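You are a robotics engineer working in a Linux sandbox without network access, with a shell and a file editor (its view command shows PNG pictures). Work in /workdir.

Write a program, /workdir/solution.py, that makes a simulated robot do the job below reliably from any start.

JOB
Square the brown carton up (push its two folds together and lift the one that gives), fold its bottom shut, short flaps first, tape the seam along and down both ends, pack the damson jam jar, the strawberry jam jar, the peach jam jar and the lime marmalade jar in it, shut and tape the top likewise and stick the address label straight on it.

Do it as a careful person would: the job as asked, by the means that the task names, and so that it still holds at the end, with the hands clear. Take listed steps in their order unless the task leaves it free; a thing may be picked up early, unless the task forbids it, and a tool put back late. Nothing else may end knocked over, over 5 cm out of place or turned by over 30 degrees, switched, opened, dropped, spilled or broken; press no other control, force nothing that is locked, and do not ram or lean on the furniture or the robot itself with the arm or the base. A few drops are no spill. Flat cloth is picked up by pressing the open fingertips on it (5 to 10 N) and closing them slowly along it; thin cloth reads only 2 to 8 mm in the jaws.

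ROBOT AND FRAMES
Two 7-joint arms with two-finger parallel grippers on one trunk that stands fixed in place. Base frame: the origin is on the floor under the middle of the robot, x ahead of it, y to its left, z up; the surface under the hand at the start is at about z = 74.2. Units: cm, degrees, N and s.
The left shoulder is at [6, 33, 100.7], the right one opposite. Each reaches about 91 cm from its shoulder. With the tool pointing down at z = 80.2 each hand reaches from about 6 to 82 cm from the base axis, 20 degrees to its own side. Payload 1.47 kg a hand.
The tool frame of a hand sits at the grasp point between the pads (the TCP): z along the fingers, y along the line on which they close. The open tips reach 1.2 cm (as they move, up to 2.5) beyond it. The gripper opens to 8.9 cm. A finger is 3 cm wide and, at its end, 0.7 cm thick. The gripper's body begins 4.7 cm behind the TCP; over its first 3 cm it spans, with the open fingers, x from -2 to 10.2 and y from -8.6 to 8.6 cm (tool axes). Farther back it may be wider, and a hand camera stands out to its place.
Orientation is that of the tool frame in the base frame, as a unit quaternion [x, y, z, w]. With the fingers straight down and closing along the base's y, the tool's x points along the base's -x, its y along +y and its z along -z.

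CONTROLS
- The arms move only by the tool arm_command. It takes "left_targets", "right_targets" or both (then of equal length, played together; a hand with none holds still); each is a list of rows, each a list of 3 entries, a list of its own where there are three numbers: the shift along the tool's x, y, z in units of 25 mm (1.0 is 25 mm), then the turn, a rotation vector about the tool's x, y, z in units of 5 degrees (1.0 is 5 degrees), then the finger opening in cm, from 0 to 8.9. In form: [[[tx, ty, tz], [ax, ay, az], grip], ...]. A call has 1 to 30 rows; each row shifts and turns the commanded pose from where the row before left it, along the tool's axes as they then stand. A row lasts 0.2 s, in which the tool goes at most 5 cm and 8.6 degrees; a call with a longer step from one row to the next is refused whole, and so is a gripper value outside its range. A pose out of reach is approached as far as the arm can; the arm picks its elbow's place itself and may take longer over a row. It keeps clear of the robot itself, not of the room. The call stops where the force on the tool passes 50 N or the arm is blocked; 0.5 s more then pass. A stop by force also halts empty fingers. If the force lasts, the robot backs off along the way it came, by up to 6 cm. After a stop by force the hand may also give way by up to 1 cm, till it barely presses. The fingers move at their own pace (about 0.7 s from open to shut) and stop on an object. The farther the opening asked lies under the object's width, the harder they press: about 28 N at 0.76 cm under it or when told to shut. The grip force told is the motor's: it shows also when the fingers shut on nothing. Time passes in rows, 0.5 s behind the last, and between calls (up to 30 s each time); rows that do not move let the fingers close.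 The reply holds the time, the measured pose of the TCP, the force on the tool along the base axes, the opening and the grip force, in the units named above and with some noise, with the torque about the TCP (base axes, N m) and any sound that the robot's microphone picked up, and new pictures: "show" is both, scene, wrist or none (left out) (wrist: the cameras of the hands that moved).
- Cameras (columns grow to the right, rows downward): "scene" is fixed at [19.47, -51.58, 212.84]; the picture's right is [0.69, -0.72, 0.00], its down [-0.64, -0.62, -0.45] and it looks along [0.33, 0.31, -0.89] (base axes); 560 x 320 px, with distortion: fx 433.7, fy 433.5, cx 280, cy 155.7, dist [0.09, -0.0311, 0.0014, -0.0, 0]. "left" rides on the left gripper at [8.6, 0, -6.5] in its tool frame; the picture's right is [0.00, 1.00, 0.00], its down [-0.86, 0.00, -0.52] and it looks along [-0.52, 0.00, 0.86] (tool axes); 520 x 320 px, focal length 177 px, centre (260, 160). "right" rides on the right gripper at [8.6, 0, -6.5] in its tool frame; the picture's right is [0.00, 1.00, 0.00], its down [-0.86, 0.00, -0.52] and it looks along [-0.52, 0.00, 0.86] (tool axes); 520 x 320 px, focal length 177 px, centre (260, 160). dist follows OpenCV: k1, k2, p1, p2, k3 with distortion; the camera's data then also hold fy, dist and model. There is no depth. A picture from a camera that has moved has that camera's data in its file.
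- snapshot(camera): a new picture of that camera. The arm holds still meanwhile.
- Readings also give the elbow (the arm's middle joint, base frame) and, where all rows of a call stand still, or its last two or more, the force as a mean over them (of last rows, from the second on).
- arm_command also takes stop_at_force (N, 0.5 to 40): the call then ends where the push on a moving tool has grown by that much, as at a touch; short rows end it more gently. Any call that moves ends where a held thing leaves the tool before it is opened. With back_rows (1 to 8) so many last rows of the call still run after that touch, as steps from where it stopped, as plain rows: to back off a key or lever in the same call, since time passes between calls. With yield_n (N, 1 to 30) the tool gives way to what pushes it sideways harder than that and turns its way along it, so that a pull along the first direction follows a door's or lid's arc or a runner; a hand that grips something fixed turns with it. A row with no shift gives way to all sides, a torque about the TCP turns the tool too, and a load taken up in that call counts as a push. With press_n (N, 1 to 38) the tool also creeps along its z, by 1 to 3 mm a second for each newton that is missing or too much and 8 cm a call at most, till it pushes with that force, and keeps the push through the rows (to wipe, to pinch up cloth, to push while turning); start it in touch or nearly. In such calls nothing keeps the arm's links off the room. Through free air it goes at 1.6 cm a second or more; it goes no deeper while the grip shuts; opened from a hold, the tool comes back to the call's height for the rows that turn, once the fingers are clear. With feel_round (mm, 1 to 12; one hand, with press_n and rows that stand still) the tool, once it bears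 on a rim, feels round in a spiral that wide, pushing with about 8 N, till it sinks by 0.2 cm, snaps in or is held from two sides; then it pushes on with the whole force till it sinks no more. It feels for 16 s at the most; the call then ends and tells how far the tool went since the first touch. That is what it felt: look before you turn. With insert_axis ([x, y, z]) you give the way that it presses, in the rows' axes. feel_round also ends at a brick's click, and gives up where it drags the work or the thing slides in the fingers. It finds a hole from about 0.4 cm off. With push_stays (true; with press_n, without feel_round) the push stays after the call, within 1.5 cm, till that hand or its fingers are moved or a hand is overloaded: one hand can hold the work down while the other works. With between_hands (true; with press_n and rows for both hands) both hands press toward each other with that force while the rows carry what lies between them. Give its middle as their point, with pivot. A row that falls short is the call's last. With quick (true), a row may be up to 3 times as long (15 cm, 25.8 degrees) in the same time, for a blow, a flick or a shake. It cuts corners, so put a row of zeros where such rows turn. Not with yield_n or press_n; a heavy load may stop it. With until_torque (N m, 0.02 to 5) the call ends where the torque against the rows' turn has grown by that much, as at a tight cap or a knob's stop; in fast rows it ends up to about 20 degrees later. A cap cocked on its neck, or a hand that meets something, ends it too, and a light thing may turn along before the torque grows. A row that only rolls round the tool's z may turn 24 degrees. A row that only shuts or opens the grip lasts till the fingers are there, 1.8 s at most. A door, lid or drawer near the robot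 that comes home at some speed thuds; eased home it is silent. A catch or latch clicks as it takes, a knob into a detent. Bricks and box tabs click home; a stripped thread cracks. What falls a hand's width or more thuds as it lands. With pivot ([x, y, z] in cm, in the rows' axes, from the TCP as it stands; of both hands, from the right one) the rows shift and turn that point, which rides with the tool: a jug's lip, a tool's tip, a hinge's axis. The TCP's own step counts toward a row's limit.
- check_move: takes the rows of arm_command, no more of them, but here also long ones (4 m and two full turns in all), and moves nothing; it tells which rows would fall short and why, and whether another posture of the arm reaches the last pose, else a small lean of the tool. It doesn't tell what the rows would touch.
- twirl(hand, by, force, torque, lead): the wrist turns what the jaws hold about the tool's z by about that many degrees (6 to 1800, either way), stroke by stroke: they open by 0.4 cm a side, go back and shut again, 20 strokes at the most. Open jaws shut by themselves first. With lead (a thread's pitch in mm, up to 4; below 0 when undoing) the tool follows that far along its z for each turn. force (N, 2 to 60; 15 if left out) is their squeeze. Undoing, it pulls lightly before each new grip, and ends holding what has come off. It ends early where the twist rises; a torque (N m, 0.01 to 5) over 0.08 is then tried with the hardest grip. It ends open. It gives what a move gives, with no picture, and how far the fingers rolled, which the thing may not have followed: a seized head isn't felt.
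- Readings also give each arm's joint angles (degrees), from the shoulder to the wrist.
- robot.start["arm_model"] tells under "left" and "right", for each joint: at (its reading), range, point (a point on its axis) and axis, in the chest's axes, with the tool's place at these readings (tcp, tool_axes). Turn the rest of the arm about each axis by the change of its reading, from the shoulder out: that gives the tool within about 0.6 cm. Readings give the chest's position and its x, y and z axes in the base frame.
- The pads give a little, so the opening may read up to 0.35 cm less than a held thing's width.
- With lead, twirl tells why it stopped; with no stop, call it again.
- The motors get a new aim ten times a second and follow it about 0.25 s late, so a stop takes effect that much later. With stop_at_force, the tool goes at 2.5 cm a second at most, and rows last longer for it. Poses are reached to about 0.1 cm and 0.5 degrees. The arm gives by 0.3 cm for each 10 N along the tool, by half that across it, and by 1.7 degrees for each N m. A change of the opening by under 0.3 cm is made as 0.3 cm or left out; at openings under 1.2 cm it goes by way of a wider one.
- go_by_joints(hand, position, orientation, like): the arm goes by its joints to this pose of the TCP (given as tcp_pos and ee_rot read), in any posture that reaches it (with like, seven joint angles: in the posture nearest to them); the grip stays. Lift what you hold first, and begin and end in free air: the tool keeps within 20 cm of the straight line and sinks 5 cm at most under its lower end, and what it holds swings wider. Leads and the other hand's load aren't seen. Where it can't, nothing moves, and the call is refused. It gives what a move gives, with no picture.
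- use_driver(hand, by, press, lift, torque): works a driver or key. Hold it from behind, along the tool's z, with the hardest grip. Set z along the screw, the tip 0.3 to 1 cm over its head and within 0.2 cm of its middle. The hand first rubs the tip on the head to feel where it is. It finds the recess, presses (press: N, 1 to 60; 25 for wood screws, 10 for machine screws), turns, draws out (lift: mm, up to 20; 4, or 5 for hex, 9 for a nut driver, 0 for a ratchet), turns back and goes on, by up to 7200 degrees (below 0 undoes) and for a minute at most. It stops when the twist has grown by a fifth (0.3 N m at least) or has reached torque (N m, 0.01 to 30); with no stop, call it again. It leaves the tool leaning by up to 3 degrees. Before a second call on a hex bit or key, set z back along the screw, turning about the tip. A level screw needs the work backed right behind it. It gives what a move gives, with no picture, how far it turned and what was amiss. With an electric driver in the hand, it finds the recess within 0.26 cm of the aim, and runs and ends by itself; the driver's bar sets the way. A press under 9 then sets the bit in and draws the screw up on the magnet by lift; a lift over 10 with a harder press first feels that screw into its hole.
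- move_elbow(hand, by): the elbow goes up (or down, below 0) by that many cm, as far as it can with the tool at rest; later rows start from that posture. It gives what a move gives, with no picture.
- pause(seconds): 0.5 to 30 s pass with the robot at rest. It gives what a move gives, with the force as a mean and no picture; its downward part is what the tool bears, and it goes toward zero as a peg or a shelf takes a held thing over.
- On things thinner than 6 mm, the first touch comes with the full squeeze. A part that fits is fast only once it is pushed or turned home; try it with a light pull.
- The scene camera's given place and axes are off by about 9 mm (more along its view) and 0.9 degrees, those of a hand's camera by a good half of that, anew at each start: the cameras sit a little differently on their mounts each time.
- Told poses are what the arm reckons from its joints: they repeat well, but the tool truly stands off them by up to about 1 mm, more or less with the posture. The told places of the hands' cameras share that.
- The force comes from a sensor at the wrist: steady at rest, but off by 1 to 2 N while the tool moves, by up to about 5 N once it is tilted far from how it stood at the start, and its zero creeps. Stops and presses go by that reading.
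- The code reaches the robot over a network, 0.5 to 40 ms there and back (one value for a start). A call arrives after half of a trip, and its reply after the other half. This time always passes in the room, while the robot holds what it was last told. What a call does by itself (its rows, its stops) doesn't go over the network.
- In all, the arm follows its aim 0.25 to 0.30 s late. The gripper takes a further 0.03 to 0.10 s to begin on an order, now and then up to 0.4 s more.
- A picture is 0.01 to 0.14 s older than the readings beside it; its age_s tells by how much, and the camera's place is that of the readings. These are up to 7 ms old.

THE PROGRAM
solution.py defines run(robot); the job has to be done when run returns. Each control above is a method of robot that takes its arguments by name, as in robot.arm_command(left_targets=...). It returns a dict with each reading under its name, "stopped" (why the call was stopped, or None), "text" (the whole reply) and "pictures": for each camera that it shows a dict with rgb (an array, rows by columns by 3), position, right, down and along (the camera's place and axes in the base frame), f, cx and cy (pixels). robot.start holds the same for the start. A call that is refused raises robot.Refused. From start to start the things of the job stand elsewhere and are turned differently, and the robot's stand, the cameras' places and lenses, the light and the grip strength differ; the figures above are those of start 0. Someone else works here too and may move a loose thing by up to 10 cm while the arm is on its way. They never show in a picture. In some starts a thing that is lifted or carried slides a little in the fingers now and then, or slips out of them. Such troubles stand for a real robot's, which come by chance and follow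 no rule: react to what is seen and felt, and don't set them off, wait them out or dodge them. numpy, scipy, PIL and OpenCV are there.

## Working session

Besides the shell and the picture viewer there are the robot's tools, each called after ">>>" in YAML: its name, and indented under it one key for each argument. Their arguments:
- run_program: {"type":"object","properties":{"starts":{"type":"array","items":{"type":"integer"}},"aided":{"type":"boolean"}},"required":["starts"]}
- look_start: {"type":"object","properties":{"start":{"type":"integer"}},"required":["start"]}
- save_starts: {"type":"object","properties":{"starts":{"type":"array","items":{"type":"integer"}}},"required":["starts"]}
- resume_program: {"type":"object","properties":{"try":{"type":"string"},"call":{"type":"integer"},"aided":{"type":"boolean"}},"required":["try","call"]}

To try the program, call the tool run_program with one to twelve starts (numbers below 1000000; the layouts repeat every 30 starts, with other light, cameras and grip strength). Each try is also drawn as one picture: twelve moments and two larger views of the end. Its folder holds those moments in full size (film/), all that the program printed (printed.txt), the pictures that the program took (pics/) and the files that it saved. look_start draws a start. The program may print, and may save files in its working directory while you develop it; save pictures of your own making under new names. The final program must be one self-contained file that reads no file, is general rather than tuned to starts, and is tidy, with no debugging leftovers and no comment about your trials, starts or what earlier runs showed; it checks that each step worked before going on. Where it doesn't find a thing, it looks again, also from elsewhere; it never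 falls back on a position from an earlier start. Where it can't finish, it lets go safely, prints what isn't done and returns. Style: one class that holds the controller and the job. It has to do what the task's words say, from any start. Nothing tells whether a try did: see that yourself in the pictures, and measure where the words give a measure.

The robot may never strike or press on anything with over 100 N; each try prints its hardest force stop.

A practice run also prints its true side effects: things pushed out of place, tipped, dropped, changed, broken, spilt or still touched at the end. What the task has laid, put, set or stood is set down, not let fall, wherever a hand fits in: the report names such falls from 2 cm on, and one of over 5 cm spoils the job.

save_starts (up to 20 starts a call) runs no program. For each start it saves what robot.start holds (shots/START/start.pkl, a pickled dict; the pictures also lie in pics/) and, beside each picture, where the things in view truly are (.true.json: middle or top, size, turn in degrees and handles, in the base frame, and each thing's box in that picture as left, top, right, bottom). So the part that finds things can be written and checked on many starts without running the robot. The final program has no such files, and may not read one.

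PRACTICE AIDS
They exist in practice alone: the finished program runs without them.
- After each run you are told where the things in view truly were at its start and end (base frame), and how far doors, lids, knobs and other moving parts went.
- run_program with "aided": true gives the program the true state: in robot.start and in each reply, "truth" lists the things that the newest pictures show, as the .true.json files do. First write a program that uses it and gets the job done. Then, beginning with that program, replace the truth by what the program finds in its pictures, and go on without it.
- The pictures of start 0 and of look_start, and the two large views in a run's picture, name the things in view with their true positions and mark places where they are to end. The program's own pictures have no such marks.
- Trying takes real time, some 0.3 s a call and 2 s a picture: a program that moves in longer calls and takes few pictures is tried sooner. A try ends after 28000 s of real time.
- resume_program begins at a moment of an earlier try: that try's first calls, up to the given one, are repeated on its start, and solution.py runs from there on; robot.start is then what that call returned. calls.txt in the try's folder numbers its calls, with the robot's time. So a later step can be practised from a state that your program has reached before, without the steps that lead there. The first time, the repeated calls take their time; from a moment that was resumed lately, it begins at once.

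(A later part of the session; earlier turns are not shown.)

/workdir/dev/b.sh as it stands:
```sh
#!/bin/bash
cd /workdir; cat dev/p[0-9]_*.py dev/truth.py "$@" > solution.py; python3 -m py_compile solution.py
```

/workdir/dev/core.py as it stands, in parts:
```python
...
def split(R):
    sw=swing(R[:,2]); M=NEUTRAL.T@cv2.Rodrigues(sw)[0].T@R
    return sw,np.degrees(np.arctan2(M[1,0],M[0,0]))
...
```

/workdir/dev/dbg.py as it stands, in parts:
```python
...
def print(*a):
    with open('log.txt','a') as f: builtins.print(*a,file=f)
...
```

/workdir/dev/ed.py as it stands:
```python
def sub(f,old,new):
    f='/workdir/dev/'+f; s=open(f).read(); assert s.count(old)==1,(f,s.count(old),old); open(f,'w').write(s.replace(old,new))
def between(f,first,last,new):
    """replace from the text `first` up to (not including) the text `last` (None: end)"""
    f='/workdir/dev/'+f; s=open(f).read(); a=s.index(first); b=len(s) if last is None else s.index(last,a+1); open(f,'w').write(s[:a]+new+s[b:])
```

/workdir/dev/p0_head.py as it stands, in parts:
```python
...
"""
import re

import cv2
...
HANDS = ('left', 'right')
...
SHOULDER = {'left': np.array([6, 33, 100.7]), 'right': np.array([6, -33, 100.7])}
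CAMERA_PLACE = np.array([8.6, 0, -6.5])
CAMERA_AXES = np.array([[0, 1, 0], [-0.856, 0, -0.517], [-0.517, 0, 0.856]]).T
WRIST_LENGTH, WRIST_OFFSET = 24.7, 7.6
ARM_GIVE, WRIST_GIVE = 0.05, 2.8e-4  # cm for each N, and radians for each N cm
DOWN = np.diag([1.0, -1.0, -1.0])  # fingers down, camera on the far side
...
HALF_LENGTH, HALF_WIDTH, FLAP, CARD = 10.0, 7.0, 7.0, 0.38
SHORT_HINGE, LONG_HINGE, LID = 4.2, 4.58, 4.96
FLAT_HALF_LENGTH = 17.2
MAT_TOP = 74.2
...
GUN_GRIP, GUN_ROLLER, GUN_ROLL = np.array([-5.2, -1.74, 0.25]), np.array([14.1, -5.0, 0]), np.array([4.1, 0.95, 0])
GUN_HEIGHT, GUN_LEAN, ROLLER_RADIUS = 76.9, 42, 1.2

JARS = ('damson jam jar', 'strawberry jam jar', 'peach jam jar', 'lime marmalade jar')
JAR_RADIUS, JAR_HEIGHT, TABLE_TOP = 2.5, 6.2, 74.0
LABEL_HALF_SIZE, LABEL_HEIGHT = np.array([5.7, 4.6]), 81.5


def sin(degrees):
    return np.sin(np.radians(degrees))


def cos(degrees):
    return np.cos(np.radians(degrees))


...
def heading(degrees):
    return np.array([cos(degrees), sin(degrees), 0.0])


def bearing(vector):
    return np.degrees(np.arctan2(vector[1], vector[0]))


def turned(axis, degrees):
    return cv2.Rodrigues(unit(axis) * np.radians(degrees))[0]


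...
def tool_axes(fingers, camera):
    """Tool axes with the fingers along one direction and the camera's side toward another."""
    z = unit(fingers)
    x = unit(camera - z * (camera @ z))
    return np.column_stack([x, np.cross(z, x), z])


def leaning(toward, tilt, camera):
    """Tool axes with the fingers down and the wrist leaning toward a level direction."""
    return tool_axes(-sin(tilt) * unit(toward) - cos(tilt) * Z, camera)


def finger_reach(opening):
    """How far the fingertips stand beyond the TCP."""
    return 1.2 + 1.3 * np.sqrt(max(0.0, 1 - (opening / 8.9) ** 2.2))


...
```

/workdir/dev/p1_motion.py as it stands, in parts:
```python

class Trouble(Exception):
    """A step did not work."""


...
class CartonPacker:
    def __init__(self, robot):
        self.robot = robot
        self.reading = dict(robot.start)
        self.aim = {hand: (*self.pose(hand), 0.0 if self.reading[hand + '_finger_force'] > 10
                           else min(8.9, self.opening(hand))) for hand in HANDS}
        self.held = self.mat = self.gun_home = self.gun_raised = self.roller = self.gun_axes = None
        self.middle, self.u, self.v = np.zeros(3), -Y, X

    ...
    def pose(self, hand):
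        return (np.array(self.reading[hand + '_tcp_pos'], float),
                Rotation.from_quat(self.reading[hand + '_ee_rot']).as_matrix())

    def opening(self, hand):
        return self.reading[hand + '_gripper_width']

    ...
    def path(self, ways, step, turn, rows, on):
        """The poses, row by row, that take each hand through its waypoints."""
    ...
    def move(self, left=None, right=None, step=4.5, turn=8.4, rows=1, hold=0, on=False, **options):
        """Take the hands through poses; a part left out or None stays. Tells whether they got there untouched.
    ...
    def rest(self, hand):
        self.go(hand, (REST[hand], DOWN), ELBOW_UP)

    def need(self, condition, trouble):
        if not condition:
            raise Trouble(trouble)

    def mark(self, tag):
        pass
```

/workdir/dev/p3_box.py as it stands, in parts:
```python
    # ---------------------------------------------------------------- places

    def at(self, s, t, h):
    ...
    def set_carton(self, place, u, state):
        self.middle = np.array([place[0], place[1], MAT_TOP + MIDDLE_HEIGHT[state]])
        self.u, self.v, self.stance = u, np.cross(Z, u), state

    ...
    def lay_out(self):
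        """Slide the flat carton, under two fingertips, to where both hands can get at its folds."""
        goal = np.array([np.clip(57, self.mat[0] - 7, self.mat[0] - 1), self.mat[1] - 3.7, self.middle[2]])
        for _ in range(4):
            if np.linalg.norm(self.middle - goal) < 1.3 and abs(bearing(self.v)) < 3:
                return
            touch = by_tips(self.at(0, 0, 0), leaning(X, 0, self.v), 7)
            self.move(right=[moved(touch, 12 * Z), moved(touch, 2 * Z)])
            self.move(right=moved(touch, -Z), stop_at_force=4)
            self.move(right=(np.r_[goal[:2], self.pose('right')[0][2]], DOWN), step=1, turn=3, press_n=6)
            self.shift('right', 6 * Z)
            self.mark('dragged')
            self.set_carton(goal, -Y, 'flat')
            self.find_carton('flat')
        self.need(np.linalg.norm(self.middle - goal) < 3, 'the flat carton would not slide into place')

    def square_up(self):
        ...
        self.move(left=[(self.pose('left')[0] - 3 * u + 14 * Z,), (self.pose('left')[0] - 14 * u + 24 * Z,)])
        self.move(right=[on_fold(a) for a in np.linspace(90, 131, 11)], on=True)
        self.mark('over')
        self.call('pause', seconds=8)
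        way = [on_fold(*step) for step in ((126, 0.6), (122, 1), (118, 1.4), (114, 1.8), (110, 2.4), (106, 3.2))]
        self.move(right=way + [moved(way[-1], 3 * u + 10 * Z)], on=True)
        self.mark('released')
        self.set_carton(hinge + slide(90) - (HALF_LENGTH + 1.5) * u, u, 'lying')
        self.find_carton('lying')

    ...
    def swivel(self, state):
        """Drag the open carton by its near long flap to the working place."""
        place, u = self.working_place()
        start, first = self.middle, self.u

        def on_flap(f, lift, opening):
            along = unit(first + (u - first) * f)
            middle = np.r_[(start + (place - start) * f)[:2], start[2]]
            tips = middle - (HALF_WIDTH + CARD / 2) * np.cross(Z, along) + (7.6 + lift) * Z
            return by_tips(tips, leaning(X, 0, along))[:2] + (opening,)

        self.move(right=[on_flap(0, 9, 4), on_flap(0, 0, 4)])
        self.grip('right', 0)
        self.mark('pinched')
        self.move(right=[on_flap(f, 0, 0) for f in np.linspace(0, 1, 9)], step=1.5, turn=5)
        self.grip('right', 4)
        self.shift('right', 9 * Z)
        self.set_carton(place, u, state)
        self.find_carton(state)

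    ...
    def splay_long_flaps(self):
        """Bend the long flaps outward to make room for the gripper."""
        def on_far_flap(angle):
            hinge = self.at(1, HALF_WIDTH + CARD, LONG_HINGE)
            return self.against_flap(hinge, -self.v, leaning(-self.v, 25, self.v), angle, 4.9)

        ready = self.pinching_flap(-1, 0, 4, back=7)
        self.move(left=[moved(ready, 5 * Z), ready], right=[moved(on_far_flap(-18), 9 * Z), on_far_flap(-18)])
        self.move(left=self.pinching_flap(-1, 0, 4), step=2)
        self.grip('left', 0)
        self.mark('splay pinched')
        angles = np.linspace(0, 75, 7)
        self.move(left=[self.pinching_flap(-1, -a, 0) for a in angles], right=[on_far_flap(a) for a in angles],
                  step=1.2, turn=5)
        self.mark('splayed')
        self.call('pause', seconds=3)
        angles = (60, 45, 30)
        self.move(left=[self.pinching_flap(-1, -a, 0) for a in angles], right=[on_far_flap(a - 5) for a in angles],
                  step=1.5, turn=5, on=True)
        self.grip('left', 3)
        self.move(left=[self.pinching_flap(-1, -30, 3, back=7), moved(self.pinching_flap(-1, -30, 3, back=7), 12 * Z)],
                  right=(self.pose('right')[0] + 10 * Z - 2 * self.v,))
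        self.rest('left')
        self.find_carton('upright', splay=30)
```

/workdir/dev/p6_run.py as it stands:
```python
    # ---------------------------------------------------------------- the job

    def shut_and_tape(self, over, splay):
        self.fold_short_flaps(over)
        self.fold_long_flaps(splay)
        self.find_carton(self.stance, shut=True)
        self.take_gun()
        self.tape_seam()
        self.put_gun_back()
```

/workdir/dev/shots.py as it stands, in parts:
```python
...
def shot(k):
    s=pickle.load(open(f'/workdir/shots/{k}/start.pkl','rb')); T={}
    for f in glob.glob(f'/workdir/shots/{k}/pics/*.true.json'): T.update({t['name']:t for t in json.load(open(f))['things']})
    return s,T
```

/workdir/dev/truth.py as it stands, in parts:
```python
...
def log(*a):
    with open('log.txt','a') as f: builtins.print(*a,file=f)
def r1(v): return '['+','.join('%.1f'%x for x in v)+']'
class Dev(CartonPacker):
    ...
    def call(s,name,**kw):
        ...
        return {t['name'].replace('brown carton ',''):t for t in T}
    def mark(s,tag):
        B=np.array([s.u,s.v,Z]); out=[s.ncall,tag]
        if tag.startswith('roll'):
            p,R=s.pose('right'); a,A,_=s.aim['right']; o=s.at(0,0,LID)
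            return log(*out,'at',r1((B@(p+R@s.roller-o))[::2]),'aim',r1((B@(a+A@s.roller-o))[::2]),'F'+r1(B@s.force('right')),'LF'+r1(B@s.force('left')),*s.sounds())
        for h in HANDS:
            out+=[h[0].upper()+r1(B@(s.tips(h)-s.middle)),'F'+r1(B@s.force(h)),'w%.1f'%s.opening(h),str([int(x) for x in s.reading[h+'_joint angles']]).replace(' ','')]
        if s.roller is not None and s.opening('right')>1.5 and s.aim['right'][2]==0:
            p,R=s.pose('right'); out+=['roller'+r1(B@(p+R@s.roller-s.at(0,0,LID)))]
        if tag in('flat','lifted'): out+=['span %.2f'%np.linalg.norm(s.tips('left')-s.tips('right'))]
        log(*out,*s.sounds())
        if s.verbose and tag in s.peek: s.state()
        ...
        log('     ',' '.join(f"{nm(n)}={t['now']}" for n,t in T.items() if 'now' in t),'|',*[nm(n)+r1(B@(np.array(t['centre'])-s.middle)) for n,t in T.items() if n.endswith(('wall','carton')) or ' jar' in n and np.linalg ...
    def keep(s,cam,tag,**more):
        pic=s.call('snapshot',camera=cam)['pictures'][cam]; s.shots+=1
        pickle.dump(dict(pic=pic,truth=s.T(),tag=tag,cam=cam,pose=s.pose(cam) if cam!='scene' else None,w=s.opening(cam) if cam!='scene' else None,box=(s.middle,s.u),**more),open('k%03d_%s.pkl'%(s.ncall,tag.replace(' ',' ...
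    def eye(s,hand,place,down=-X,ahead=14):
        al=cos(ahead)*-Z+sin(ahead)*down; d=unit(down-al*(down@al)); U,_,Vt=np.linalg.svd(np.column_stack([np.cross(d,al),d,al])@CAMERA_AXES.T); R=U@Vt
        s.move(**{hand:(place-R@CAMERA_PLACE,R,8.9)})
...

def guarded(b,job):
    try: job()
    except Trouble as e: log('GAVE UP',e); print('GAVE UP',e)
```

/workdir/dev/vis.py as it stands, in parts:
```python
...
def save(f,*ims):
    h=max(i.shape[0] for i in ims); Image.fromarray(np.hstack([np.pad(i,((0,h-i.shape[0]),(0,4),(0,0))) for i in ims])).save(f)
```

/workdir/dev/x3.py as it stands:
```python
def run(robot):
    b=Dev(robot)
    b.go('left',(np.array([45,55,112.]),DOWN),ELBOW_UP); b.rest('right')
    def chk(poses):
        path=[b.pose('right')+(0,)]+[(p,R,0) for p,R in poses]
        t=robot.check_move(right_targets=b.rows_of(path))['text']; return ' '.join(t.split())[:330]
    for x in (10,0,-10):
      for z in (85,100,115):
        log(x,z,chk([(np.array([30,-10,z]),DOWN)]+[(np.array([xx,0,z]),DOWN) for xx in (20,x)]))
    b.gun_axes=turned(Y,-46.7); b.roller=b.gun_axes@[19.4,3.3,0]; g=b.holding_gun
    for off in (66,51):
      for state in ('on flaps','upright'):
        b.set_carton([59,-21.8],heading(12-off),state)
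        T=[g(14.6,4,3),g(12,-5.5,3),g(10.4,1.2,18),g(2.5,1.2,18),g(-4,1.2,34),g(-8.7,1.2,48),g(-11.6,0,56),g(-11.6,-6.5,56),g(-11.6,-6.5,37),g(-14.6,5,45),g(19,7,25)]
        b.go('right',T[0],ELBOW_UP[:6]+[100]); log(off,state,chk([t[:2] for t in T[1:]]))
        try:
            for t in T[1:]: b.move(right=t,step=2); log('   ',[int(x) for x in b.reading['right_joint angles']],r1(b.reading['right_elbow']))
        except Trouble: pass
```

View /workdir/v/a.png

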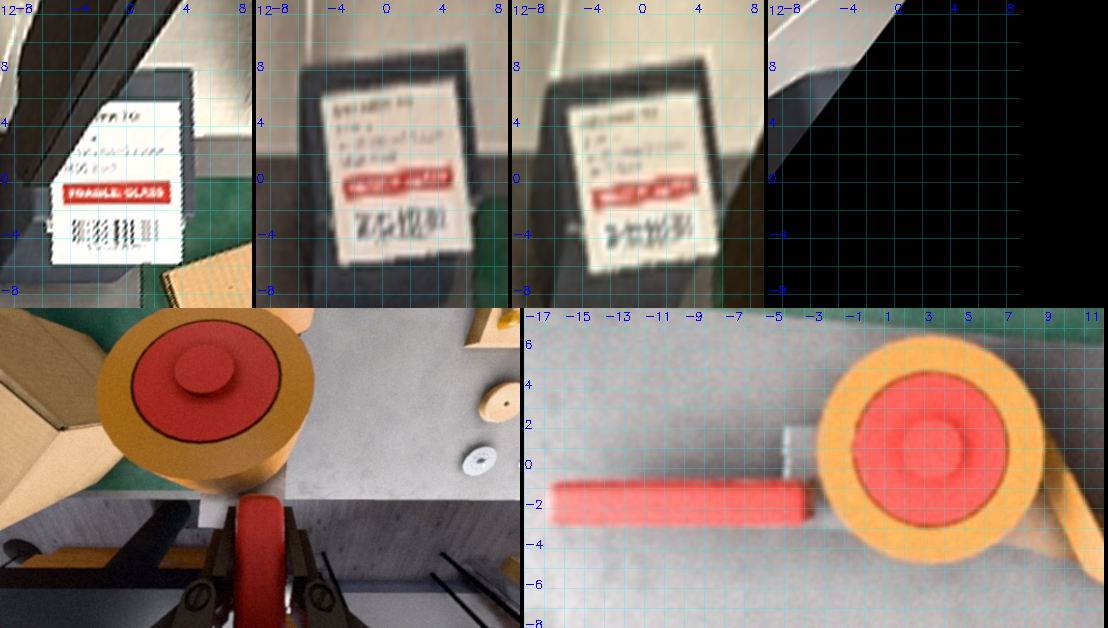

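```bash
cd /workdir && python3 - <<'EOF'
exec(open('dev/ed.py').read())
sub('p0_head.py',"WRIST_LENGTH, WRIST_OFFSET = 24.7, 7.6\n","WRIST_LENGTH = 24.7\n")
sub('p0_head.py',"class Trouble(Exception):",'''# A solid is a set of points that stands for its convex hull, and a shape is a list of solids.

def block(middle, half, axes=np.eye(3)):
    return middle + (np.array(list(itertools.product((-1, 1), repeat=3))) * half) @ axes.T


def drum(middle, radius, half_height):
    return np.array([middle + radius * heading(a) + z * Z for a in range(0, 360, 10) for z in (-half_height, half_height)])


def placed(shape, place, axes):
    return [place + solid @ axes.T for solid in shape]


def carton_shape(stance, skew=0.0, splay=0.0, shut=False):
    """The carton about its middle. Its end walls are `skew` out of square; its upper long flaps lean out by `splay`."""
    if stance == 'flat':
        return [block(-0.1 * Z, [FLAT_HALF_LENGTH, LONG_HINGE + FLAP, 0.45])]
    low = -LID if stance == 'upright' else -LONG_HINGE - FLAP
    s, t = HALF_LENGTH + CARD, HALF_WIDTH + CARD
    if shut:
        shape = [block((LID + low) / 2 * Z, [s, t, (LID - low) / 2])]
    else:
        shape = [block((LID + low) / 2 * Z + side * t * Y, [s, 0, (LID - low) / 2]) for side in (-1, 1)]
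        for side in (-1, 1):
            along = cos(splay) * Z + side * sin(splay) * Y
            shape.append(block(side * (t - CARD / 2) * Y + LONG_HINGE * Z + FLAP / 2 * along, [HALF_LENGTH, CARD / 2, FLAP / 2],
                               np.column_stack([X, np.cross(along, X), along])))
            shape.append(block(side * (s - CARD / 2) * X + (SHORT_HINGE + FLAP + low) / 2 * Z,
                               [CARD / 2, HALF_WIDTH, (SHORT_HINGE + FLAP - low) / 2]))
        if stance == 'upright':
            shape.append(block(-SHORT_HINGE * Z, [s, t, 0]))
    shear = np.column_stack([X, sin(skew) * X + cos(skew) * Y, Z])
    return placed(shape, np.zeros(3), turned(X, 90) @ shear if stance == 'lying' else shear)


def gun_shape():
    """The red parts of the tape gun: the core of its roll and its handle."""
    return [drum(GUN_ROLL + 2.6 * Z, 3.7, 0.05), block([-9.2, GUN_GRIP[1], GUN_GRIP[2]], [6.1, 1.05, 1.4])]


def hand_shape(opening):
    """The two fingers with their links, and then the rest of the hand."""
    return ([block([0, side * (opening / 2 + 0.8), finger_reach(opening) - 3], [1.9, 1.3, 3.5]) for side in (-1, 1)]
            + [block([0, side * (opening / 4 + 4), -4.5], [2.2, 2.6, 2.2]) for side in (-1, 1)]
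            + [block([0, 0, -16], [5, 6, 11.5]), block([8, 0, -7.5], [3, 5, 2.5])])


def project(view, points):
    local = (points - view['place']) @ view['axes']
    return view['centre'] + view['f'] * local[..., :2] / np.maximum(local[..., 2:], 0.5)


def on_level(view, pixels, height):
    """Where the rays through some pixels meet a level plane."""
    rays = np.insert((pixels - view['centre']) / view['f'], 2, 1, axis=-1) @ view['axes'].T
    return view['place'] + rays * (height - view['place'][2]) / np.minimum(rays[..., 2:], -1e-3)


def drawn(view, shape):
    """How much of each pixel a shape covers."""
    rows, columns = view['hsv'].shape[:2]
    canvas = np.zeros((2 * rows, 2 * columns), np.uint8)
    for solid in shape:
        if ((solid - view['place']) @ view['axes'][:, 2]).max() > 1:
            cv2.fillConvexPoly(canvas, cv2.convexHull(np.int32(32 * project(view, solid) - 8)), 255, shift=4)
    return cv2.resize(canvas, (columns, rows), interpolation=cv2.INTER_AREA).astype(np.float32) / 255


def coloured(view, colour):
    (first, last), (palest, deepest) = COLOURS[colour]
    hue, saturation, value = cv2.split(view['hsv'])
    return ((hue - first) % 360 < last - first) & (saturation >= palest) & (saturation <= deepest) & (value > 0.12)


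def grown(mask, pixels):
    return cv2.dilate(mask.astype(np.uint8), np.ones((2 * pixels + 1,) * 2, np.uint8)) > 0


def patches(mask, least):
    """The pixels of each connected patch of a mask, the largest first."""
    count, labels, stats, _ = cv2.connectedComponentsWithStats((~grown(~mask, 1)).astype(np.uint8))
    order = [index for index in 1 + np.argsort(-stats[1:, 4]) if stats[index, 4] >= least]
    return [np.argwhere(labels == index)[:, ::-1] + 0.5 for index in order]


def corrected(view, error):
    """A view with its camera shifted along, and turned about, its own axes."""
    return {**view, 'place': view['place'] + view['axes'] @ error[:3],
            'axes': view['axes'] @ cv2.Rodrigues(np.radians(error[3:]))[0]}


def fit(targets, model, guess, spread, blurs=(12, 5, 2)):
    """The values with which a model's outlines lie best on what pictures show, and how well they agree (0 to 1).

    A target is (pixels that show the thing, pixels that count); the model gives a drawing for each target.
    `spread` says how far the values may be from the guess, in cm or degrees.
    """
    def misfit(values, blur):
        parts = [cv2.resize((drawing - seen) * counts, None, fx=1.5 / blur, fy=1.5 / blur, interpolation=cv2.INTER_AREA)
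                 for drawing, (seen, counts) in zip(model(values), targets)]
        parts = [cv2.GaussianBlur(part, (0, 0), 1.5).ravel() for part in parts]
        return np.r_[np.concatenate(parts) * np.sqrt(blur), (values - guess) / spread]

    best = np.array(guess, float)
    for blur in blurs:
        steps = np.eye(len(best)) * 0.2 * np.sqrt(blur)
        for _ in range(6):
            slopes = np.column_stack([(misfit(best + step, blur) - misfit(best - step, blur)) / (2 * step.max())
                                      for step in steps])
            change = np.linalg.lstsq(slopes, -misfit(best, blur), rcond=None)[0]
            best += change
            if np.abs(change).max() < 0.02 * blur:
                break
    both = either = 0
    for drawing, (seen, counts) in zip(model(best), targets):
        inside = drawing > 0.5
        near = grown(inside, 1 + int(0.15 * np.sqrt(inside.sum()))) & counts
        both += (inside & seen & counts).sum()
        either += max(((inside | seen) & near).sum(), 0.4 * inside.sum(), 30)
    return best, both / either


class Trouble(Exception):''')
sub('p0_head.py',"import re\n","import itertools\nimport re\n")
sub('p0_head.py',"LABEL_HALF_SIZE, LABEL_HEIGHT = np.array([5.7, 4.6]), 81.5\n","""LABEL_HALF_SIZE, LABEL_HEIGHT = np.array([5.7, 4.6, 0]), 81.5
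MAT_HALF_SIZE = np.array([16, 22, 0])

# Ranges of hue and saturation.
COLOURS = {'card': ((17, 50), (0.27, 1)), 'mat': ((122, 190), (0.2, 1)), 'red': ((-15, 15), (0.45, 1)),
           'grey': ((0, 360), (0, 0.24)), 'damson jam jar': ((255, 335), (0.33, 1)),
           'strawberry jam jar': ((-15, 14), (0.5, 1)), 'peach jam jar': ((16, 42), (0.54, 1)),
           'lime marmalade jar': ((58, 120), (0.35, 1))}
""")
EOF
cat > /tmp/t.py <<'EOF'
import sys,time; sys.path.insert(0,'/workdir/dev'); from shots import *
exec(open('/workdir/dev/p0_head.py').read())
np.set_printoptions(precision=2,suppress=True,linewidth=200)
from PIL import Image
def mk(s,h):
    P=s['pictures'][h]; v=dict(hsv=cv2.cvtColor(cv2.GaussianBlur(P['rgb'],(0,0),0.7).astype(np.float32)/255,cv2.COLOR_RGB2HSV),place=np.array(P['position']),axes=np.column_stack([P['right'],P['down'],P['along']]),f=P['f'],centre=np.array([P['cx'],P['cy']]))
    R=Rotation.from_quat(s[h+'_ee_rot']).as_matrix(); v['clear']=drawn(v,placed(hand_shape(8.9)[:4],np.array(s[h+'_tcp_pos']),R))==0; return v
ims=[]
for k in range(30):
    s,T=shot(k); v=mk(s,'right' if k%2 else 'left')
    if k in (1,3,4,9,11,12):
        o=np.zeros(v['hsv'].shape,np.uint8)
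        for n,c in (('grey',(90,90,90)),('card',(200,170,110)),('mat',(0,110,70)),('red',(255,0,0)),(JARS[0],(160,0,255)),(JARS[2],(255,130,0)),(JARS[3],(130,255,0))): o[coloured(v,n)]=c
        o[~v['clear']]//=2; o[~v['clear'],2]+=90; ims.append(o)
Image.fromarray(np.vstack([np.hstack(ims[i:i+2]) for i in (0,2,4)])).save('v/a.png')
EOF
python3 /tmp/t.py
```

```text
Traceback (most recent call last):
  File "<stdin>", line 3, in <module>
  File "<string>", line 2, in sub
AssertionError: ('/workdir/dev/p0_head.py', 0, 'class Trouble(Exception):')
Traceback (most recent call last):
  File "/tmp/t.py", line 10, in <module>
    s,T=shot(k); v=mk(s,'right' if k%2 else 'left')
                   ~~^^^^^^^^^^^^^^^^^^^^^^^^^^^^^^
  File "/tmp/t.py", line 7, in mk
    R=Rotation.from_quat(s[h+'_ee_rot']).as_matrix(); v['clear']=drawn(v,placed(hand_shape(8.9)[:4],np.array(s[h+'_tcp_pos']),R))==0; return v
                                                                 ^^^^^
NameError: name 'drawn' is not defined
```

View /workdir/v/a.png

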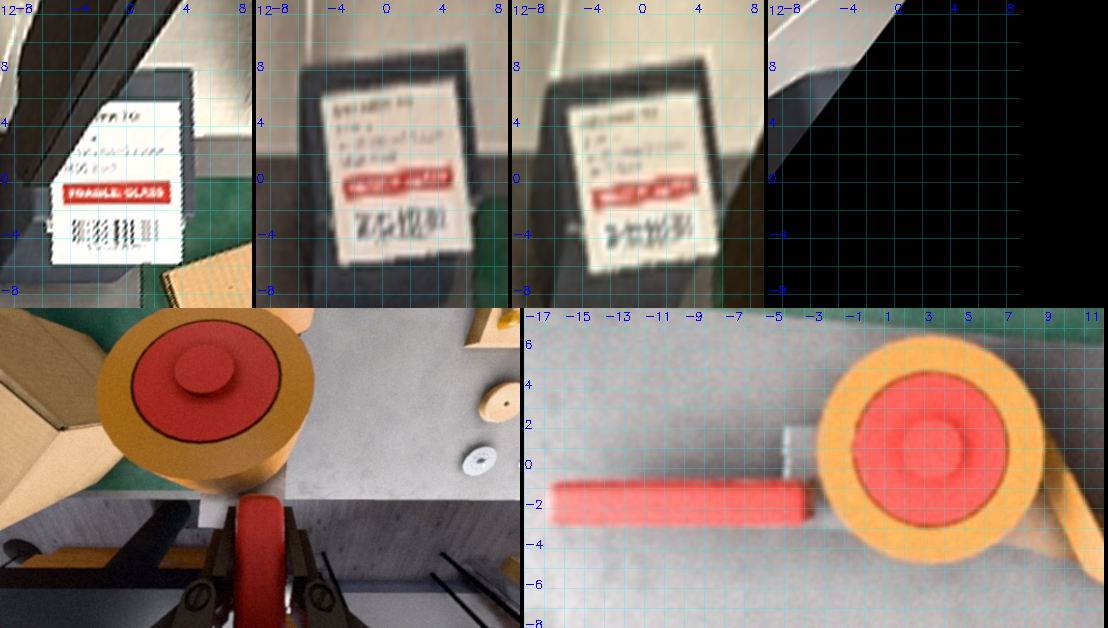

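```bash
cd /workdir && tail -c 300 dev/p0_head.py && cat > dev/p0_shapes.py <<'EOF'
# A solid is a set of points that stands for its convex hull, and a shape is a list of solids.

def block(middle, half, axes=np.eye(3)):
    return middle + (np.array(list(itertools.product((-1, 1), repeat=3))) * half) @ axes.T


def drum(middle, radius, half_height):
    return np.array([middle + radius * heading(a) + z * Z for a in range(0, 360, 10) for z in (-half_height, half_height)])


def placed(shape, place, axes):
    return [place + solid @ axes.T for solid in shape]


def carton_shape(stance, skew=0.0, splay=0.0, shut=False):
    """The carton about its middle. Its end walls are `skew` out of square; its upper long flaps lean out by `splay`."""
    if stance == 'flat':
        return [block(-0.1 * Z, [FLAT_HALF_LENGTH, LONG_HINGE + FLAP, 0.45])]
    low = -LID if stance == 'upright' else -LONG_HINGE - FLAP
    s, t = HALF_LENGTH + CARD, HALF_WIDTH + CARD
    if shut:
        shape = [block((LID + low) / 2 * Z, [s, t, (LID - low) / 2])]
    else:
        shape = [block(-SHORT_HINGE * Z, [s, t, 0])] if stance == 'upright' else []
        for side in (-1, 1):
            wall, flap = side * (t - CARD / 2) * Y, cos(splay) * Z + side * sin(splay) * Y
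            shape += [block(wall + (LONG_HINGE + low) / 2 * Z, [s, CARD / 2, (LONG_HINGE - low) / 2]),
                      block(wall + LONG_HINGE * Z + FLAP / 2 * flap, [HALF_LENGTH, CARD / 2, FLAP / 2],
                            np.column_stack([X, np.cross(flap, X), flap])),
                      block(side * (s - CARD / 2) * X + (SHORT_HINGE + FLAP + low) / 2 * Z,
                            [CARD / 2, HALF_WIDTH, (SHORT_HINGE + FLAP - low) / 2])]
    shear = np.column_stack([X, sin(skew) * X + cos(skew) * Y, Z])
    return placed(shape, np.zeros(3), turned(X, 90) @ shear if stance == 'lying' else shear)


def gun_shape():
    """The red parts of the tape gun: the core of its roll and its handle."""
    return [drum(GUN_ROLL + 2.6 * Z, 3.7, 0.05), block([-9.2, GUN_GRIP[1], GUN_GRIP[2]], [6.1, 1.05, 1.4])]


def hand_shape(opening):
    """The two fingers, their links, and then the rest of the hand."""
    return ([block([0, side * (opening / 2 + 0.8), finger_reach(opening) - 3], [1.9, 1.3, 3.5]) for side in (-1, 1)]
            + [block([0, side * (opening / 4 + 4), -4.5], [2.2, 2.6, 2.2]) for side in (-1, 1)]
            + [block([0, 0, -16], [5, 6, 11.5]), block([8, 0, -7.5], [3, 5, 2.5])])


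def project(view, points):
    local = (points - view['place']) @ view['axes']
    return view['centre'] + view['f'] * local[..., :2] / np.maximum(local[..., 2:], 0.5)


def on_level(view, pixels, height):
    """Where the rays through some pixels meet a level plane."""
    rays = np.insert((pixels - view['centre']) / view['f'], 2, 1, axis=-1) @ view['axes'].T
    return view['place'] + rays * (height - view['place'][2]) / np.minimum(rays[..., 2:], -1e-3)


def drawn(view, shape):
    """How much of each pixel a shape covers."""
    rows, columns = view['hsv'].shape[:2]
    canvas = np.zeros((2 * rows, 2 * columns), np.uint8)
    for solid in shape:
        if ((solid - view['place']) @ view['axes'][:, 2]).max() > 1:
            cv2.fillConvexPoly(canvas, cv2.convexHull(np.int32(32 * project(view, solid) - 8)), 255, shift=4)
    return cv2.resize(canvas, (columns, rows), interpolation=cv2.INTER_AREA).astype(np.float32) / 255


def coloured(view, colour):
    (first, last), (palest, deepest) = COLOURS[colour]
    hue, saturation, value = cv2.split(view['hsv'])
    return ((hue - first) % 360 < last - first) & (saturation >= palest) & (saturation <= deepest) & (value > 0.12)


def grown(mask, pixels):
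    return cv2.dilate(mask.astype(np.uint8), np.ones((2 * pixels + 1,) * 2, np.uint8)) > 0


def patches(mask, least):
    """The pixels of each connected patch of a mask, the largest first."""
    _, labels, stats, _ = cv2.connectedComponentsWithStats(grown(~grown(~mask, 1), 1).astype(np.uint8))
    order = [index for index in 1 + np.argsort(-stats[1:, 4]) if stats[index, 4] >= least]
    return [np.argwhere(labels == index)[:, ::-1] + 0.5 for index in order]


def corrected(view, error):
    """A view with its camera shifted along, and turned about, its own axes."""
    return {**view, 'place': view['place'] + view['axes'] @ error[:3],
            'axes': view['axes'] @ cv2.Rodrigues(np.radians(error[3:]))[0]}


def fit(targets, model, guess, spread, blurs=(12, 5, 2)):
    """The values with which a model's outlines lie best on what pictures show, and how well they agree (0 to 1).

    A target is (pixels that show the thing, pixels that count); the model gives a drawing for each target.
    `spread` says how far the values may be from the guess, in cm or degrees.
    """
    def misfit(values, blur):
        parts = [cv2.resize((drawing - seen) * counts, None, fx=1.5 / blur, fy=1.5 / blur, interpolation=cv2.INTER_AREA)
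                 for drawing, (seen, counts) in zip(model(values), targets)]
        parts = [cv2.GaussianBlur(part, (0, 0), 1.5).ravel() for part in parts]
        return np.r_[np.concatenate(parts) * np.sqrt(blur), (values - guess) / spread]

    best = np.array(guess, float)
    for blur in blurs:
        steps = np.eye(len(best)) * 0.2 * np.sqrt(blur)
        for _ in range(6):
            slopes = np.column_stack([(misfit(best + step, blur) - misfit(best - step, blur)) / (2 * step.max())
                                      for step in steps])
            change = np.linalg.lstsq(slopes, -misfit(best, blur), rcond=None)[0]
            best += change
            if np.abs(change).max() < 0.02 * blur:
                break
    both = either = 0
    for drawing, (seen, counts) in zip(model(best), targets):
        inside = drawing > 0.5
        near = grown(inside, 1 + int(0.1 * np.sqrt(inside.sum()))) & counts
        both += (inside & seen & counts).sum()
        either += max(((inside | seen) & near).sum(), 0.4 * inside.sum(), 30)
    return best, both / either


EOF
python3 - <<'EOF'
exec(open('dev/ed.py').read())
sub('p0_head.py',"import re\n","import itertools\nimport re\n")
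sub('p0_head.py',"LABEL_HALF_SIZE, LABEL_HEIGHT = np.array([5.7, 4.6]), 81.5\n","""LABEL_HALF_SIZE, LABEL_HEIGHT = np.array([5.7, 4.6, 0]), 81.5
MAT_HALF_SIZE = np.array([16, 22, 0])

# Ranges of hue and saturation.
COLOURS = {'card': ((17, 50), (0.27, 1)), 'mat': ((122, 190), (0.2, 1)), 'red': ((-15, 15), (0.45, 1)),
           'grey': ((0, 360), (0, 0.24)), 'damson jam jar': ((255, 335), (0.33, 1)),
           'strawberry jam jar': ((-15, 14), (0.5, 1)), 'peach jam jar': ((16, 42), (0.54, 1)),
           'lime marmalade jar': ((58, 120), (0.35, 1))}
""")
EOF
sed -i "s#exec(open('/workdir/dev/p0_head.py').read())#exec(open('/workdir/dev/p0_head.py').read()+open('/workdir/dev/p0_shapes.py').read())#" /tmp/t.py; rm v/a.png; python3 /tmp/t.py
```

```text
def reach_left_over(hand, pose):
    """How much farther the arm could stretch at this pose."""
    arm = pose[0] - 24.7 * pose[1][:, 2] - SHOULDER[hand]
    along = unit(arm) @ pose[1][:, 2]
    return np.sqrt(64.9 ** 2 - (7.6 * along) ** 2) + 7.6 * np.sqrt(1 - along ** 2) - np.linalg.norm(arm)
```

View /workdir/v/a.png

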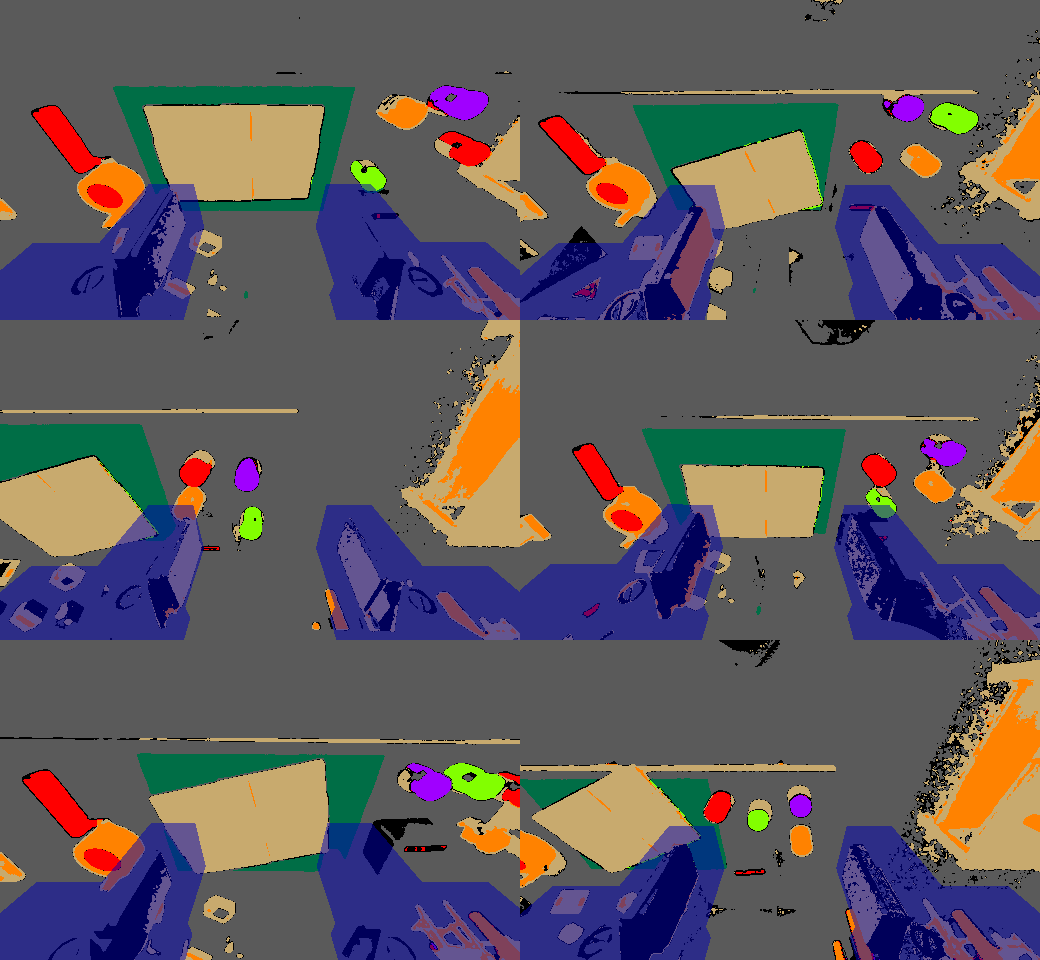

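```bash
cd /workdir && printf '\n\n' >> dev/p0_head.py && cat > dev/p2_vision.py <<'EOF'

    # ---------------------------------------------------------------- seeing

    def view(self, hand, picture=None):
        """A hand camera's picture with its true place, and with the pixels that no hand or arm hides."""
        picture = picture or self.call('snapshot', camera=hand)['pictures'][hand]
        rgb = cv2.GaussianBlur(picture['rgb'].astype(np.float32) / 255, (0, 0), 0.7)
        view = corrected({'rgb': rgb, 'hsv': cv2.cvtColor(rgb * self.white[hand], cv2.COLOR_RGB2HSV), 'f': picture['f'],
                          'place': np.array(picture['position']), 'centre': np.array([picture['cx'], picture['cy']]),
                          'axes': np.column_stack([picture[axis] for axis in ('right', 'down', 'along')])},
                         self.camera_error[hand])
        other = HANDS[hand == 'left']
        position, axes = self.pose(other)
        forearm = np.vstack([block(joint, 6) for joint in (position - WRIST_LENGTH * axes[:, 2],
                                                           np.array(self.reading[other + '_elbow']))])
        hidden = (placed(hand_shape(min(8.9, self.opening(hand)))[:4], *self.pose(hand))
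                  + placed(hand_shape(min(8.9, self.opening(other))), position, axes) + [forearm])
        return {**view, 'clear': drawn(view, hidden) == 0}

    @staticmethod
    def camera_at(place, target, down=-X):
        """The pose of an open hand whose camera sees a target well clear of the fingers."""
        sight = tool_axes(target - place, down)
        axes = sight @ turned(Y, 15 + CAMERA_TILT) @ turned(Z, 180)
        return place - axes @ CAMERA_PLACE, axes, 8.9

    def look(self, hand, target, offset, down=-X):
        self.move(**{hand: self.camera_at(target + offset, target, down)})
        return self.view(hand)

    def survey(self):
        """Find the mat, and learn from its outline how the hands' cameras sit on their mounts and tint colours."""
        views = [(hand, self.view(hand, self.robot.start['pictures'][hand])) for hand in HANDS]
        for hand in HANDS:
            self.rest(hand)
        for target in ([62, -22, MAT_TOP], [55, -40, MAT_TOP], [55, 0, MAT_TOP]):
            view = self.look('right', np.array(target), [-3, 0, 48])
            green = [on_level(view, patch, MAT_TOP) for patch in patches(coloured(view, 'mat'), 800)]
            if green:
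                break
        self.need(green, 'the packing mat is not to be seen')
        points = np.vstack([part for part in green if np.linalg.norm(part.mean(0) - green[0].mean(0)) < 40])
        self.mat = np.percentile(points, [0.5, 99.5], axis=0).mean(0)
        views += [('right', view), ('right', self.look('right', self.mat, [-6, 0, 42], Y))]
        self.rest('right')
        views.append(('left', self.look('left', np.array([self.mat[0], self.mat[1] + 18, MAT_TOP]), [-12, 12, 42])))

        def outlines(values):
            mat = [block(np.r_[values[:2], MAT_TOP], MAT_HALF_SIZE, turned(Z, values[2]))]
            return [drawn(corrected(view, values[3:9] if hand == 'left' else values[9:]), mat) for hand, view in views]

        for hand, view in views[2:]:
            table = view['clear'] & (drawn(view, [block(self.mat, [16, 45, 0])]) > 0) & coloured(view, 'grey')
            tint = np.median(view['rgb'][table & (view['hsv'][..., 2] < 0.95)], axis=0)
            self.white[hand] = tint.mean() / tint
        targets = []
        for hand, view in views:
            view['hsv'] = cv2.cvtColor(view['rgb'] * self.white[hand], cv2.COLOR_RGB2HSV)
            covered = grown(coloured(view, 'card') | coloured(view, 'red'), 2)
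            targets.append((coloured(view, 'mat'), view['clear'] & ~covered))
        values, agreement = fit(targets, outlines, np.r_[self.mat[:2], np.zeros(13)], np.r_[3, 3, 3, [0.3] * 12], (5, 2))
        self.mark('calibrated', values, agreement)
        if agreement > 0.8:
            self.mat, self.camera_error = np.r_[values[:2], MAT_TOP], {'left': values[3:9], 'right': values[9:]}
        self.overview = corrected(views[2][1], self.camera_error['right'])
        self.note_jars(corrected(views[-1][1], self.camera_error['left']))
        self.rest('left')

    def on_table(self, point):
        return abs(point[0] - self.mat[0]) < 19 and -45 < point[1] - self.mat[1] < 56

    def fit_carton(self, view, shut=False):
        """The carton's middle, direction and skew in a picture, starting from where it should be; or None."""
        def outline(values):
            shape = carton_shape(self.stance, values[3], self.splay + values[4], shut)
            return [drawn(view, placed(shape, np.r_[values[:2], self.middle[2]], turned(Z, values[2])))]

        card = grown(~grown(~coloured(view, 'card'), 2), 2)
        guesses = [np.r_[self.middle[:2], bearing(self.u), 0, 0]]
        for patch in patches(card & view['clear'], 1500)[:3]:
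            points = on_level(view, patch, self.middle[2] + (0 if self.stance == 'flat' else LID))
            place, size, angle = cv2.minAreaRect(points[:, :2].astype(np.float32))
            if self.on_table(place):
                guesses.append(np.r_[place, (angle + 90 * (size[1] > size[0]) - guesses[0][2] + 90) % 180 - 90
                                     + guesses[0][2], 0, 0])
        for guess in guesses:
            values, agreement = fit([(card, view['clear'])], outline, guess, [9, 9, 30, 10, 0.1 + self.splay / 3])
            self.mark('carton fit', values, agreement)
            if agreement > 0.9:
                return values
        return None

    def find_carton(self, shut=False):
        """Look where the carton stands. Gives how far its walls are out of square."""
        offset = {'flat': -2 * X + 32 * Z, 'lying': -17 * X + 27 * Z, 'on flaps': -3 * X + 33 * Z,
                  'upright': -3 * X + 35 * Z}[self.stance]
        if shut:
            offset = 8 * self.u - 4 * self.v + 28 * Z
        for aside in (0, 0, 8 * Z - 6 * X, 8 * Z - 10 * Y):
            before, values = self.middle, self.fit_carton(self.look('right', self.middle, offset + aside), shut)
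            if values is not None:
                self.set_carton(values, heading(values[2]), self.stance)
                if np.linalg.norm(self.middle - before) < 6:
                    return values[3]
        self.need(False, 'the carton is not to be seen as it should stand')

    def fit_gun(self, view):
        """The middle and the direction of the tape gun where it lies; or None."""
        def outline(values):
            return [drawn(view, placed(gun_shape(), np.r_[values[:2], GUN_HEIGHT], turned(Z, values[2])))]

        red = coloured(view, 'red')
        parts = [on_level(view, patch, GUN_HEIGHT + 2).mean(0) for patch in patches(red, 150)[:5]]
        found = []
        for core, handle in itertools.permutations(parts, 2):
            if 10 < np.linalg.norm(core - handle) < 16 and self.on_table(core):
                yaw = bearing(core - handle) - 11
                guess = np.r_[(core - turned(Z, yaw) @ GUN_ROLL)[:2], yaw]
                found.append(fit([(red, view['clear'])], outline, guess, [3, 3, 20], (5, 2)))
        values, agreement = max(found, key=lambda one: one[1], default=(None, 0))
        self.mark('gun fit', values, agreement)
        return (np.r_[values[:2], GUN_HEIGHT], values[2]) if agreement > 0.7 else None

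    def find_gun(self):
        place = (self.gun_home or self.fit_gun(self.overview) or [self.mat - 30 * Y])[0]
        for offset in ([-6, 0, 32], [-6, 0, 32], [-10, 0, 45], [-10, 15, 45], [-10, -15, 45]):
            found = self.fit_gun(self.look('right', place, offset))
            if found and np.linalg.norm(found[0] - place) < 6:
                self.gun_home = found
                return
            place = found[0] if found else place
        self.need(False, 'the tape gun is not to be seen')

    def find_gun_in_hand(self):
        """Look how the gun hangs between the fingers, and so where its roller is."""
        view, (position, axes) = self.view('right'), self.pose('right')

        def in_hand(sag, along, deeper):
            turn = turned(Y, -sag) @ DOWN
            return turn @ ([along, 0, deeper] - GUN_GRIP), turn

        def outline(values):
            return [drawn(view, placed(placed(gun_shape()[:1], *in_hand(*values)), position, axes))]

        counts = view['clear'] & ~grown(drawn(view, placed(placed(gun_shape()[1:], *in_hand(GUN_SAG, 0, 0)), position, axes)) > 0, 8)
        values, agreement = fit([(coloured(view, 'red'), counts)], outline, [GUN_SAG, 0, 0], [10, 2, 0.15])
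        self.mark('gun in hand', values, agreement)
        if agreement < 0.8 or abs(values[0] - GUN_SAG) > 10 or abs(values[1]) > 2.5:
            return False
        place, turn = in_hand(*values)
        self.gun_axes, self.roller = turn @ DOWN, place + turn @ GUN_ROLLER
        return True

    def fit_jar(self, view, name, foot=TABLE_TOP):
        """The middle of a jar that stands upright; or None."""
        def outline(values):
            return [drawn(view, [drum(np.r_[values, foot + JAR_HEIGHT / 2], JAR_RADIUS - 0.1, JAR_HEIGHT / 2)])]

        seen, found = coloured(view, name), []
        for patch in patches(seen & view['clear'], 60)[:6]:
            guess = on_level(view, patch, foot + 0.7 * JAR_HEIGHT).mean(0)
            if not self.on_table(guess) or (foot == TABLE_TOP and guess[1] < self.mat[1] + 8):
                continue
            lid = drawn(view, [drum(np.r_[guess[:2], foot + JAR_HEIGHT], JAR_RADIUS + 0.6, 0)]) > 0
            paper = (outline(guess[:2])[0] > 0) & ~lid & ~seen
            found.append(fit([(seen, view['clear'] & ~paper)], outline, guess[:2], [2, 2], (5, 2)))
        values, agreement = max(found, key=lambda one: one[1], default=(None, 0))
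        self.mark('fit ' + name, values, agreement)
        return np.r_[values, foot + JAR_HEIGHT / 2] if agreement > 0.6 else None

    def note_jars(self, view):
        for name in JARS:
            place = None if name in self.packed else self.fit_jar(view, name)
            if place is not None:
                self.jars[name] = place

    def fit_label(self, view, height):
        """The middle and the direction of the label, found by its red stripe; or None."""
        def outline(values):
            return [drawn(view, [block(np.r_[values[:2], height], LABEL_HALF_SIZE, turned(Z, values[2]))])]

        red, found = coloured(view, 'red'), []
        for patch in patches(grown(red, 2), 80)[:8]:
            place, size, angle = cv2.minAreaRect(on_level(view, patch, height)[:, :2].astype(np.float32))
            if self.on_table(place) and 5 < max(size) < 10 and min(size) < 3.2:
                guess = np.r_[place, (angle + 90 * (size[0] > size[1]) + 90) % 180 - 90]
                value = view['hsv'][..., 2]
                paper = coloured(view, 'grey') & (value > 0.62 * np.percentile(value[outline(guess)[0] > 0], 80))
                printed = drawn(view, [block(np.r_[place, height], LABEL_HALF_SIZE - [1.2, 0.8, 0], turned(Z, guess[2]))])
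                found.append(fit([(paper | (printed > 0), view['clear'])], outline, guess, [1.5, 1.5, 6], (3, 1.5)))
        values, agreement = max(found, key=lambda one: one[1], default=(None, 0))
        self.mark('label fit', values, agreement)
        return (np.r_[values[:2], height], values[2]) if agreement > 0.7 else None

EOF
python3 - <<'EOF'
exec(open('dev/ed.py').read())
sub('p0_head.py',"CAMERA_PLACE = np.array([8.6, 0, -6.5])\nCAMERA_AXES = np.array([[0, 1, 0], [-0.856, 0, -0.517], [-0.517, 0, 0.856]]).T\n","CAMERA_PLACE, CAMERA_TILT = np.array([8.6, 0, -6.5]), -31\n")
sub('p0_head.py',"GUN_HEIGHT, GUN_LEAN, ROLLER_RADIUS = 76.9, 42, 1.2","GUN_HEIGHT, GUN_LEAN, GUN_SAG, ROLLER_RADIUS = 76.9, 42, 46.5, 1.2")
sub('p0_head.py',"arm = pose[0] - 24.7 *","arm = pose[0] - WRIST_LENGTH *")
between('p1_motion.py',"        self.held = self.mat =","\n    # ------","""        self.camera_error = {hand: np.zeros(6) for hand in HANDS}
        self.white = {hand: np.ones(3, np.float32) for hand in HANDS}
        self.held = self.mat = self.overview = self.gun_home = self.roller = self.gun_axes = None
        self.middle, self.u, self.v, self.stance, self.splay = np.zeros(3), -Y, X, 'flat', 0
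        self.jars, self.packed = {}, []
""")
sub('p1_motion.py',"    def mark(self, tag):\n        pass\n","    def mark(self, tag, *values):\n        pass\n")
s=open('dev/p3_box.py').read()
s=s.replace("self.find_carton('flat')","self.find_carton()").replace("self.find_carton('lying')","self.find_carton()").replace("self.find_carton(state)","self.find_carton()").replace("self.find_carton('upright', splay=30)","self.splay = 30\n        self.find_carton()")
open('dev/p3_box.py','w').write(s)
sub('p6_run.py',"self.find_carton(self.stance, shut=True)","self.find_carton(shut=True)")
between('truth.py',"    def keep(s,cam","def guarded","""    def view(s,hand,picture=None):
        v=super().view(hand,picture)
        pickle.dump(dict(view={**v,'rgb':(v['rgb']*255).astype(np.uint8),'hsv':None},white=s.white[hand],truth=s.T(),hand=hand,pose=s.pose(hand),box=(s.middle,s.u,s.stance,s.splay),mat=s.mat),open('k%03d_%s.pkl'%(s.ncall,hand),'wb')); return v
    def fit_carton(s,view,shut=False):
        r=super().fit_carton(view,shut); T=s.T()
        if r is not None and 'left wall' in T and 'right wall' in T and s.stance!='flat':
            l,q=np.array(T['left wall']['centre']),np.array(T['right wall']['centre']); log('      true',r1((l+q)/2),'%.1f'%((bearing(q-l)+180)%180-180),'wall',T['left wall'].get('now'))
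        return r

""")
sub('truth.py',"    def mark(s,tag):\n","    def mark(s,tag,*values):\n        if values: return log(s.ncall,tag,*[np.round(v,2) if v is not None else v for v in values])\n")
open('dev/x3.py','w').write('''def run(robot):
    import time; b=Dev(robot)
    def job():
        t=time.process_time(); b.survey(); log('cpu',time.process_time()-t,b.white); b.set_carton(b.mat,-Y,'flat'); b.fit_carton(b.overview); b.find_carton(); b.find_gun(); b.rest('right')
        l=b.look('left',b.mat+[10,31,7],[-17,3,26]); b.fit_label(l,LABEL_HEIGHT); b.note_jars(l)
        for n in JARS[:2]:
            b.move(left=(b.jars[n]+13*Z,leaning(-X,15,X),8.9)); b.fit_jar(b.view('left'),n)
        log('cpu',time.process_time()-t)
    guarded(b,job)
''')
EOF
python3 - <<'EOF'
exec(open('/workdir/dev/p0_head.py').read())
place=np.array([60,0,120.]); target=np.array([60,0,74.]); sight=tool_axes(target-place,-X); axes=sight@turned(Y,15+CAMERA_TILT)@turned(Z,180)
print(axes.round(2), 'along',(axes@[-0.517,0,0.856]).round(2),'down',(axes@[-0.856,0,-0.517]).round(2))
EOF
```

```text
[[ 0.96  0.    0.28]
 [ 0.   -1.    0.  ]
 [ 0.28  0.   -0.96]] along [-0.26 -0.   -0.97] down [-0.97 -0.    0.26]
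```

```bash
cd /workdir && dev/b.sh dev/x3.py
```

```text
(no output)
```

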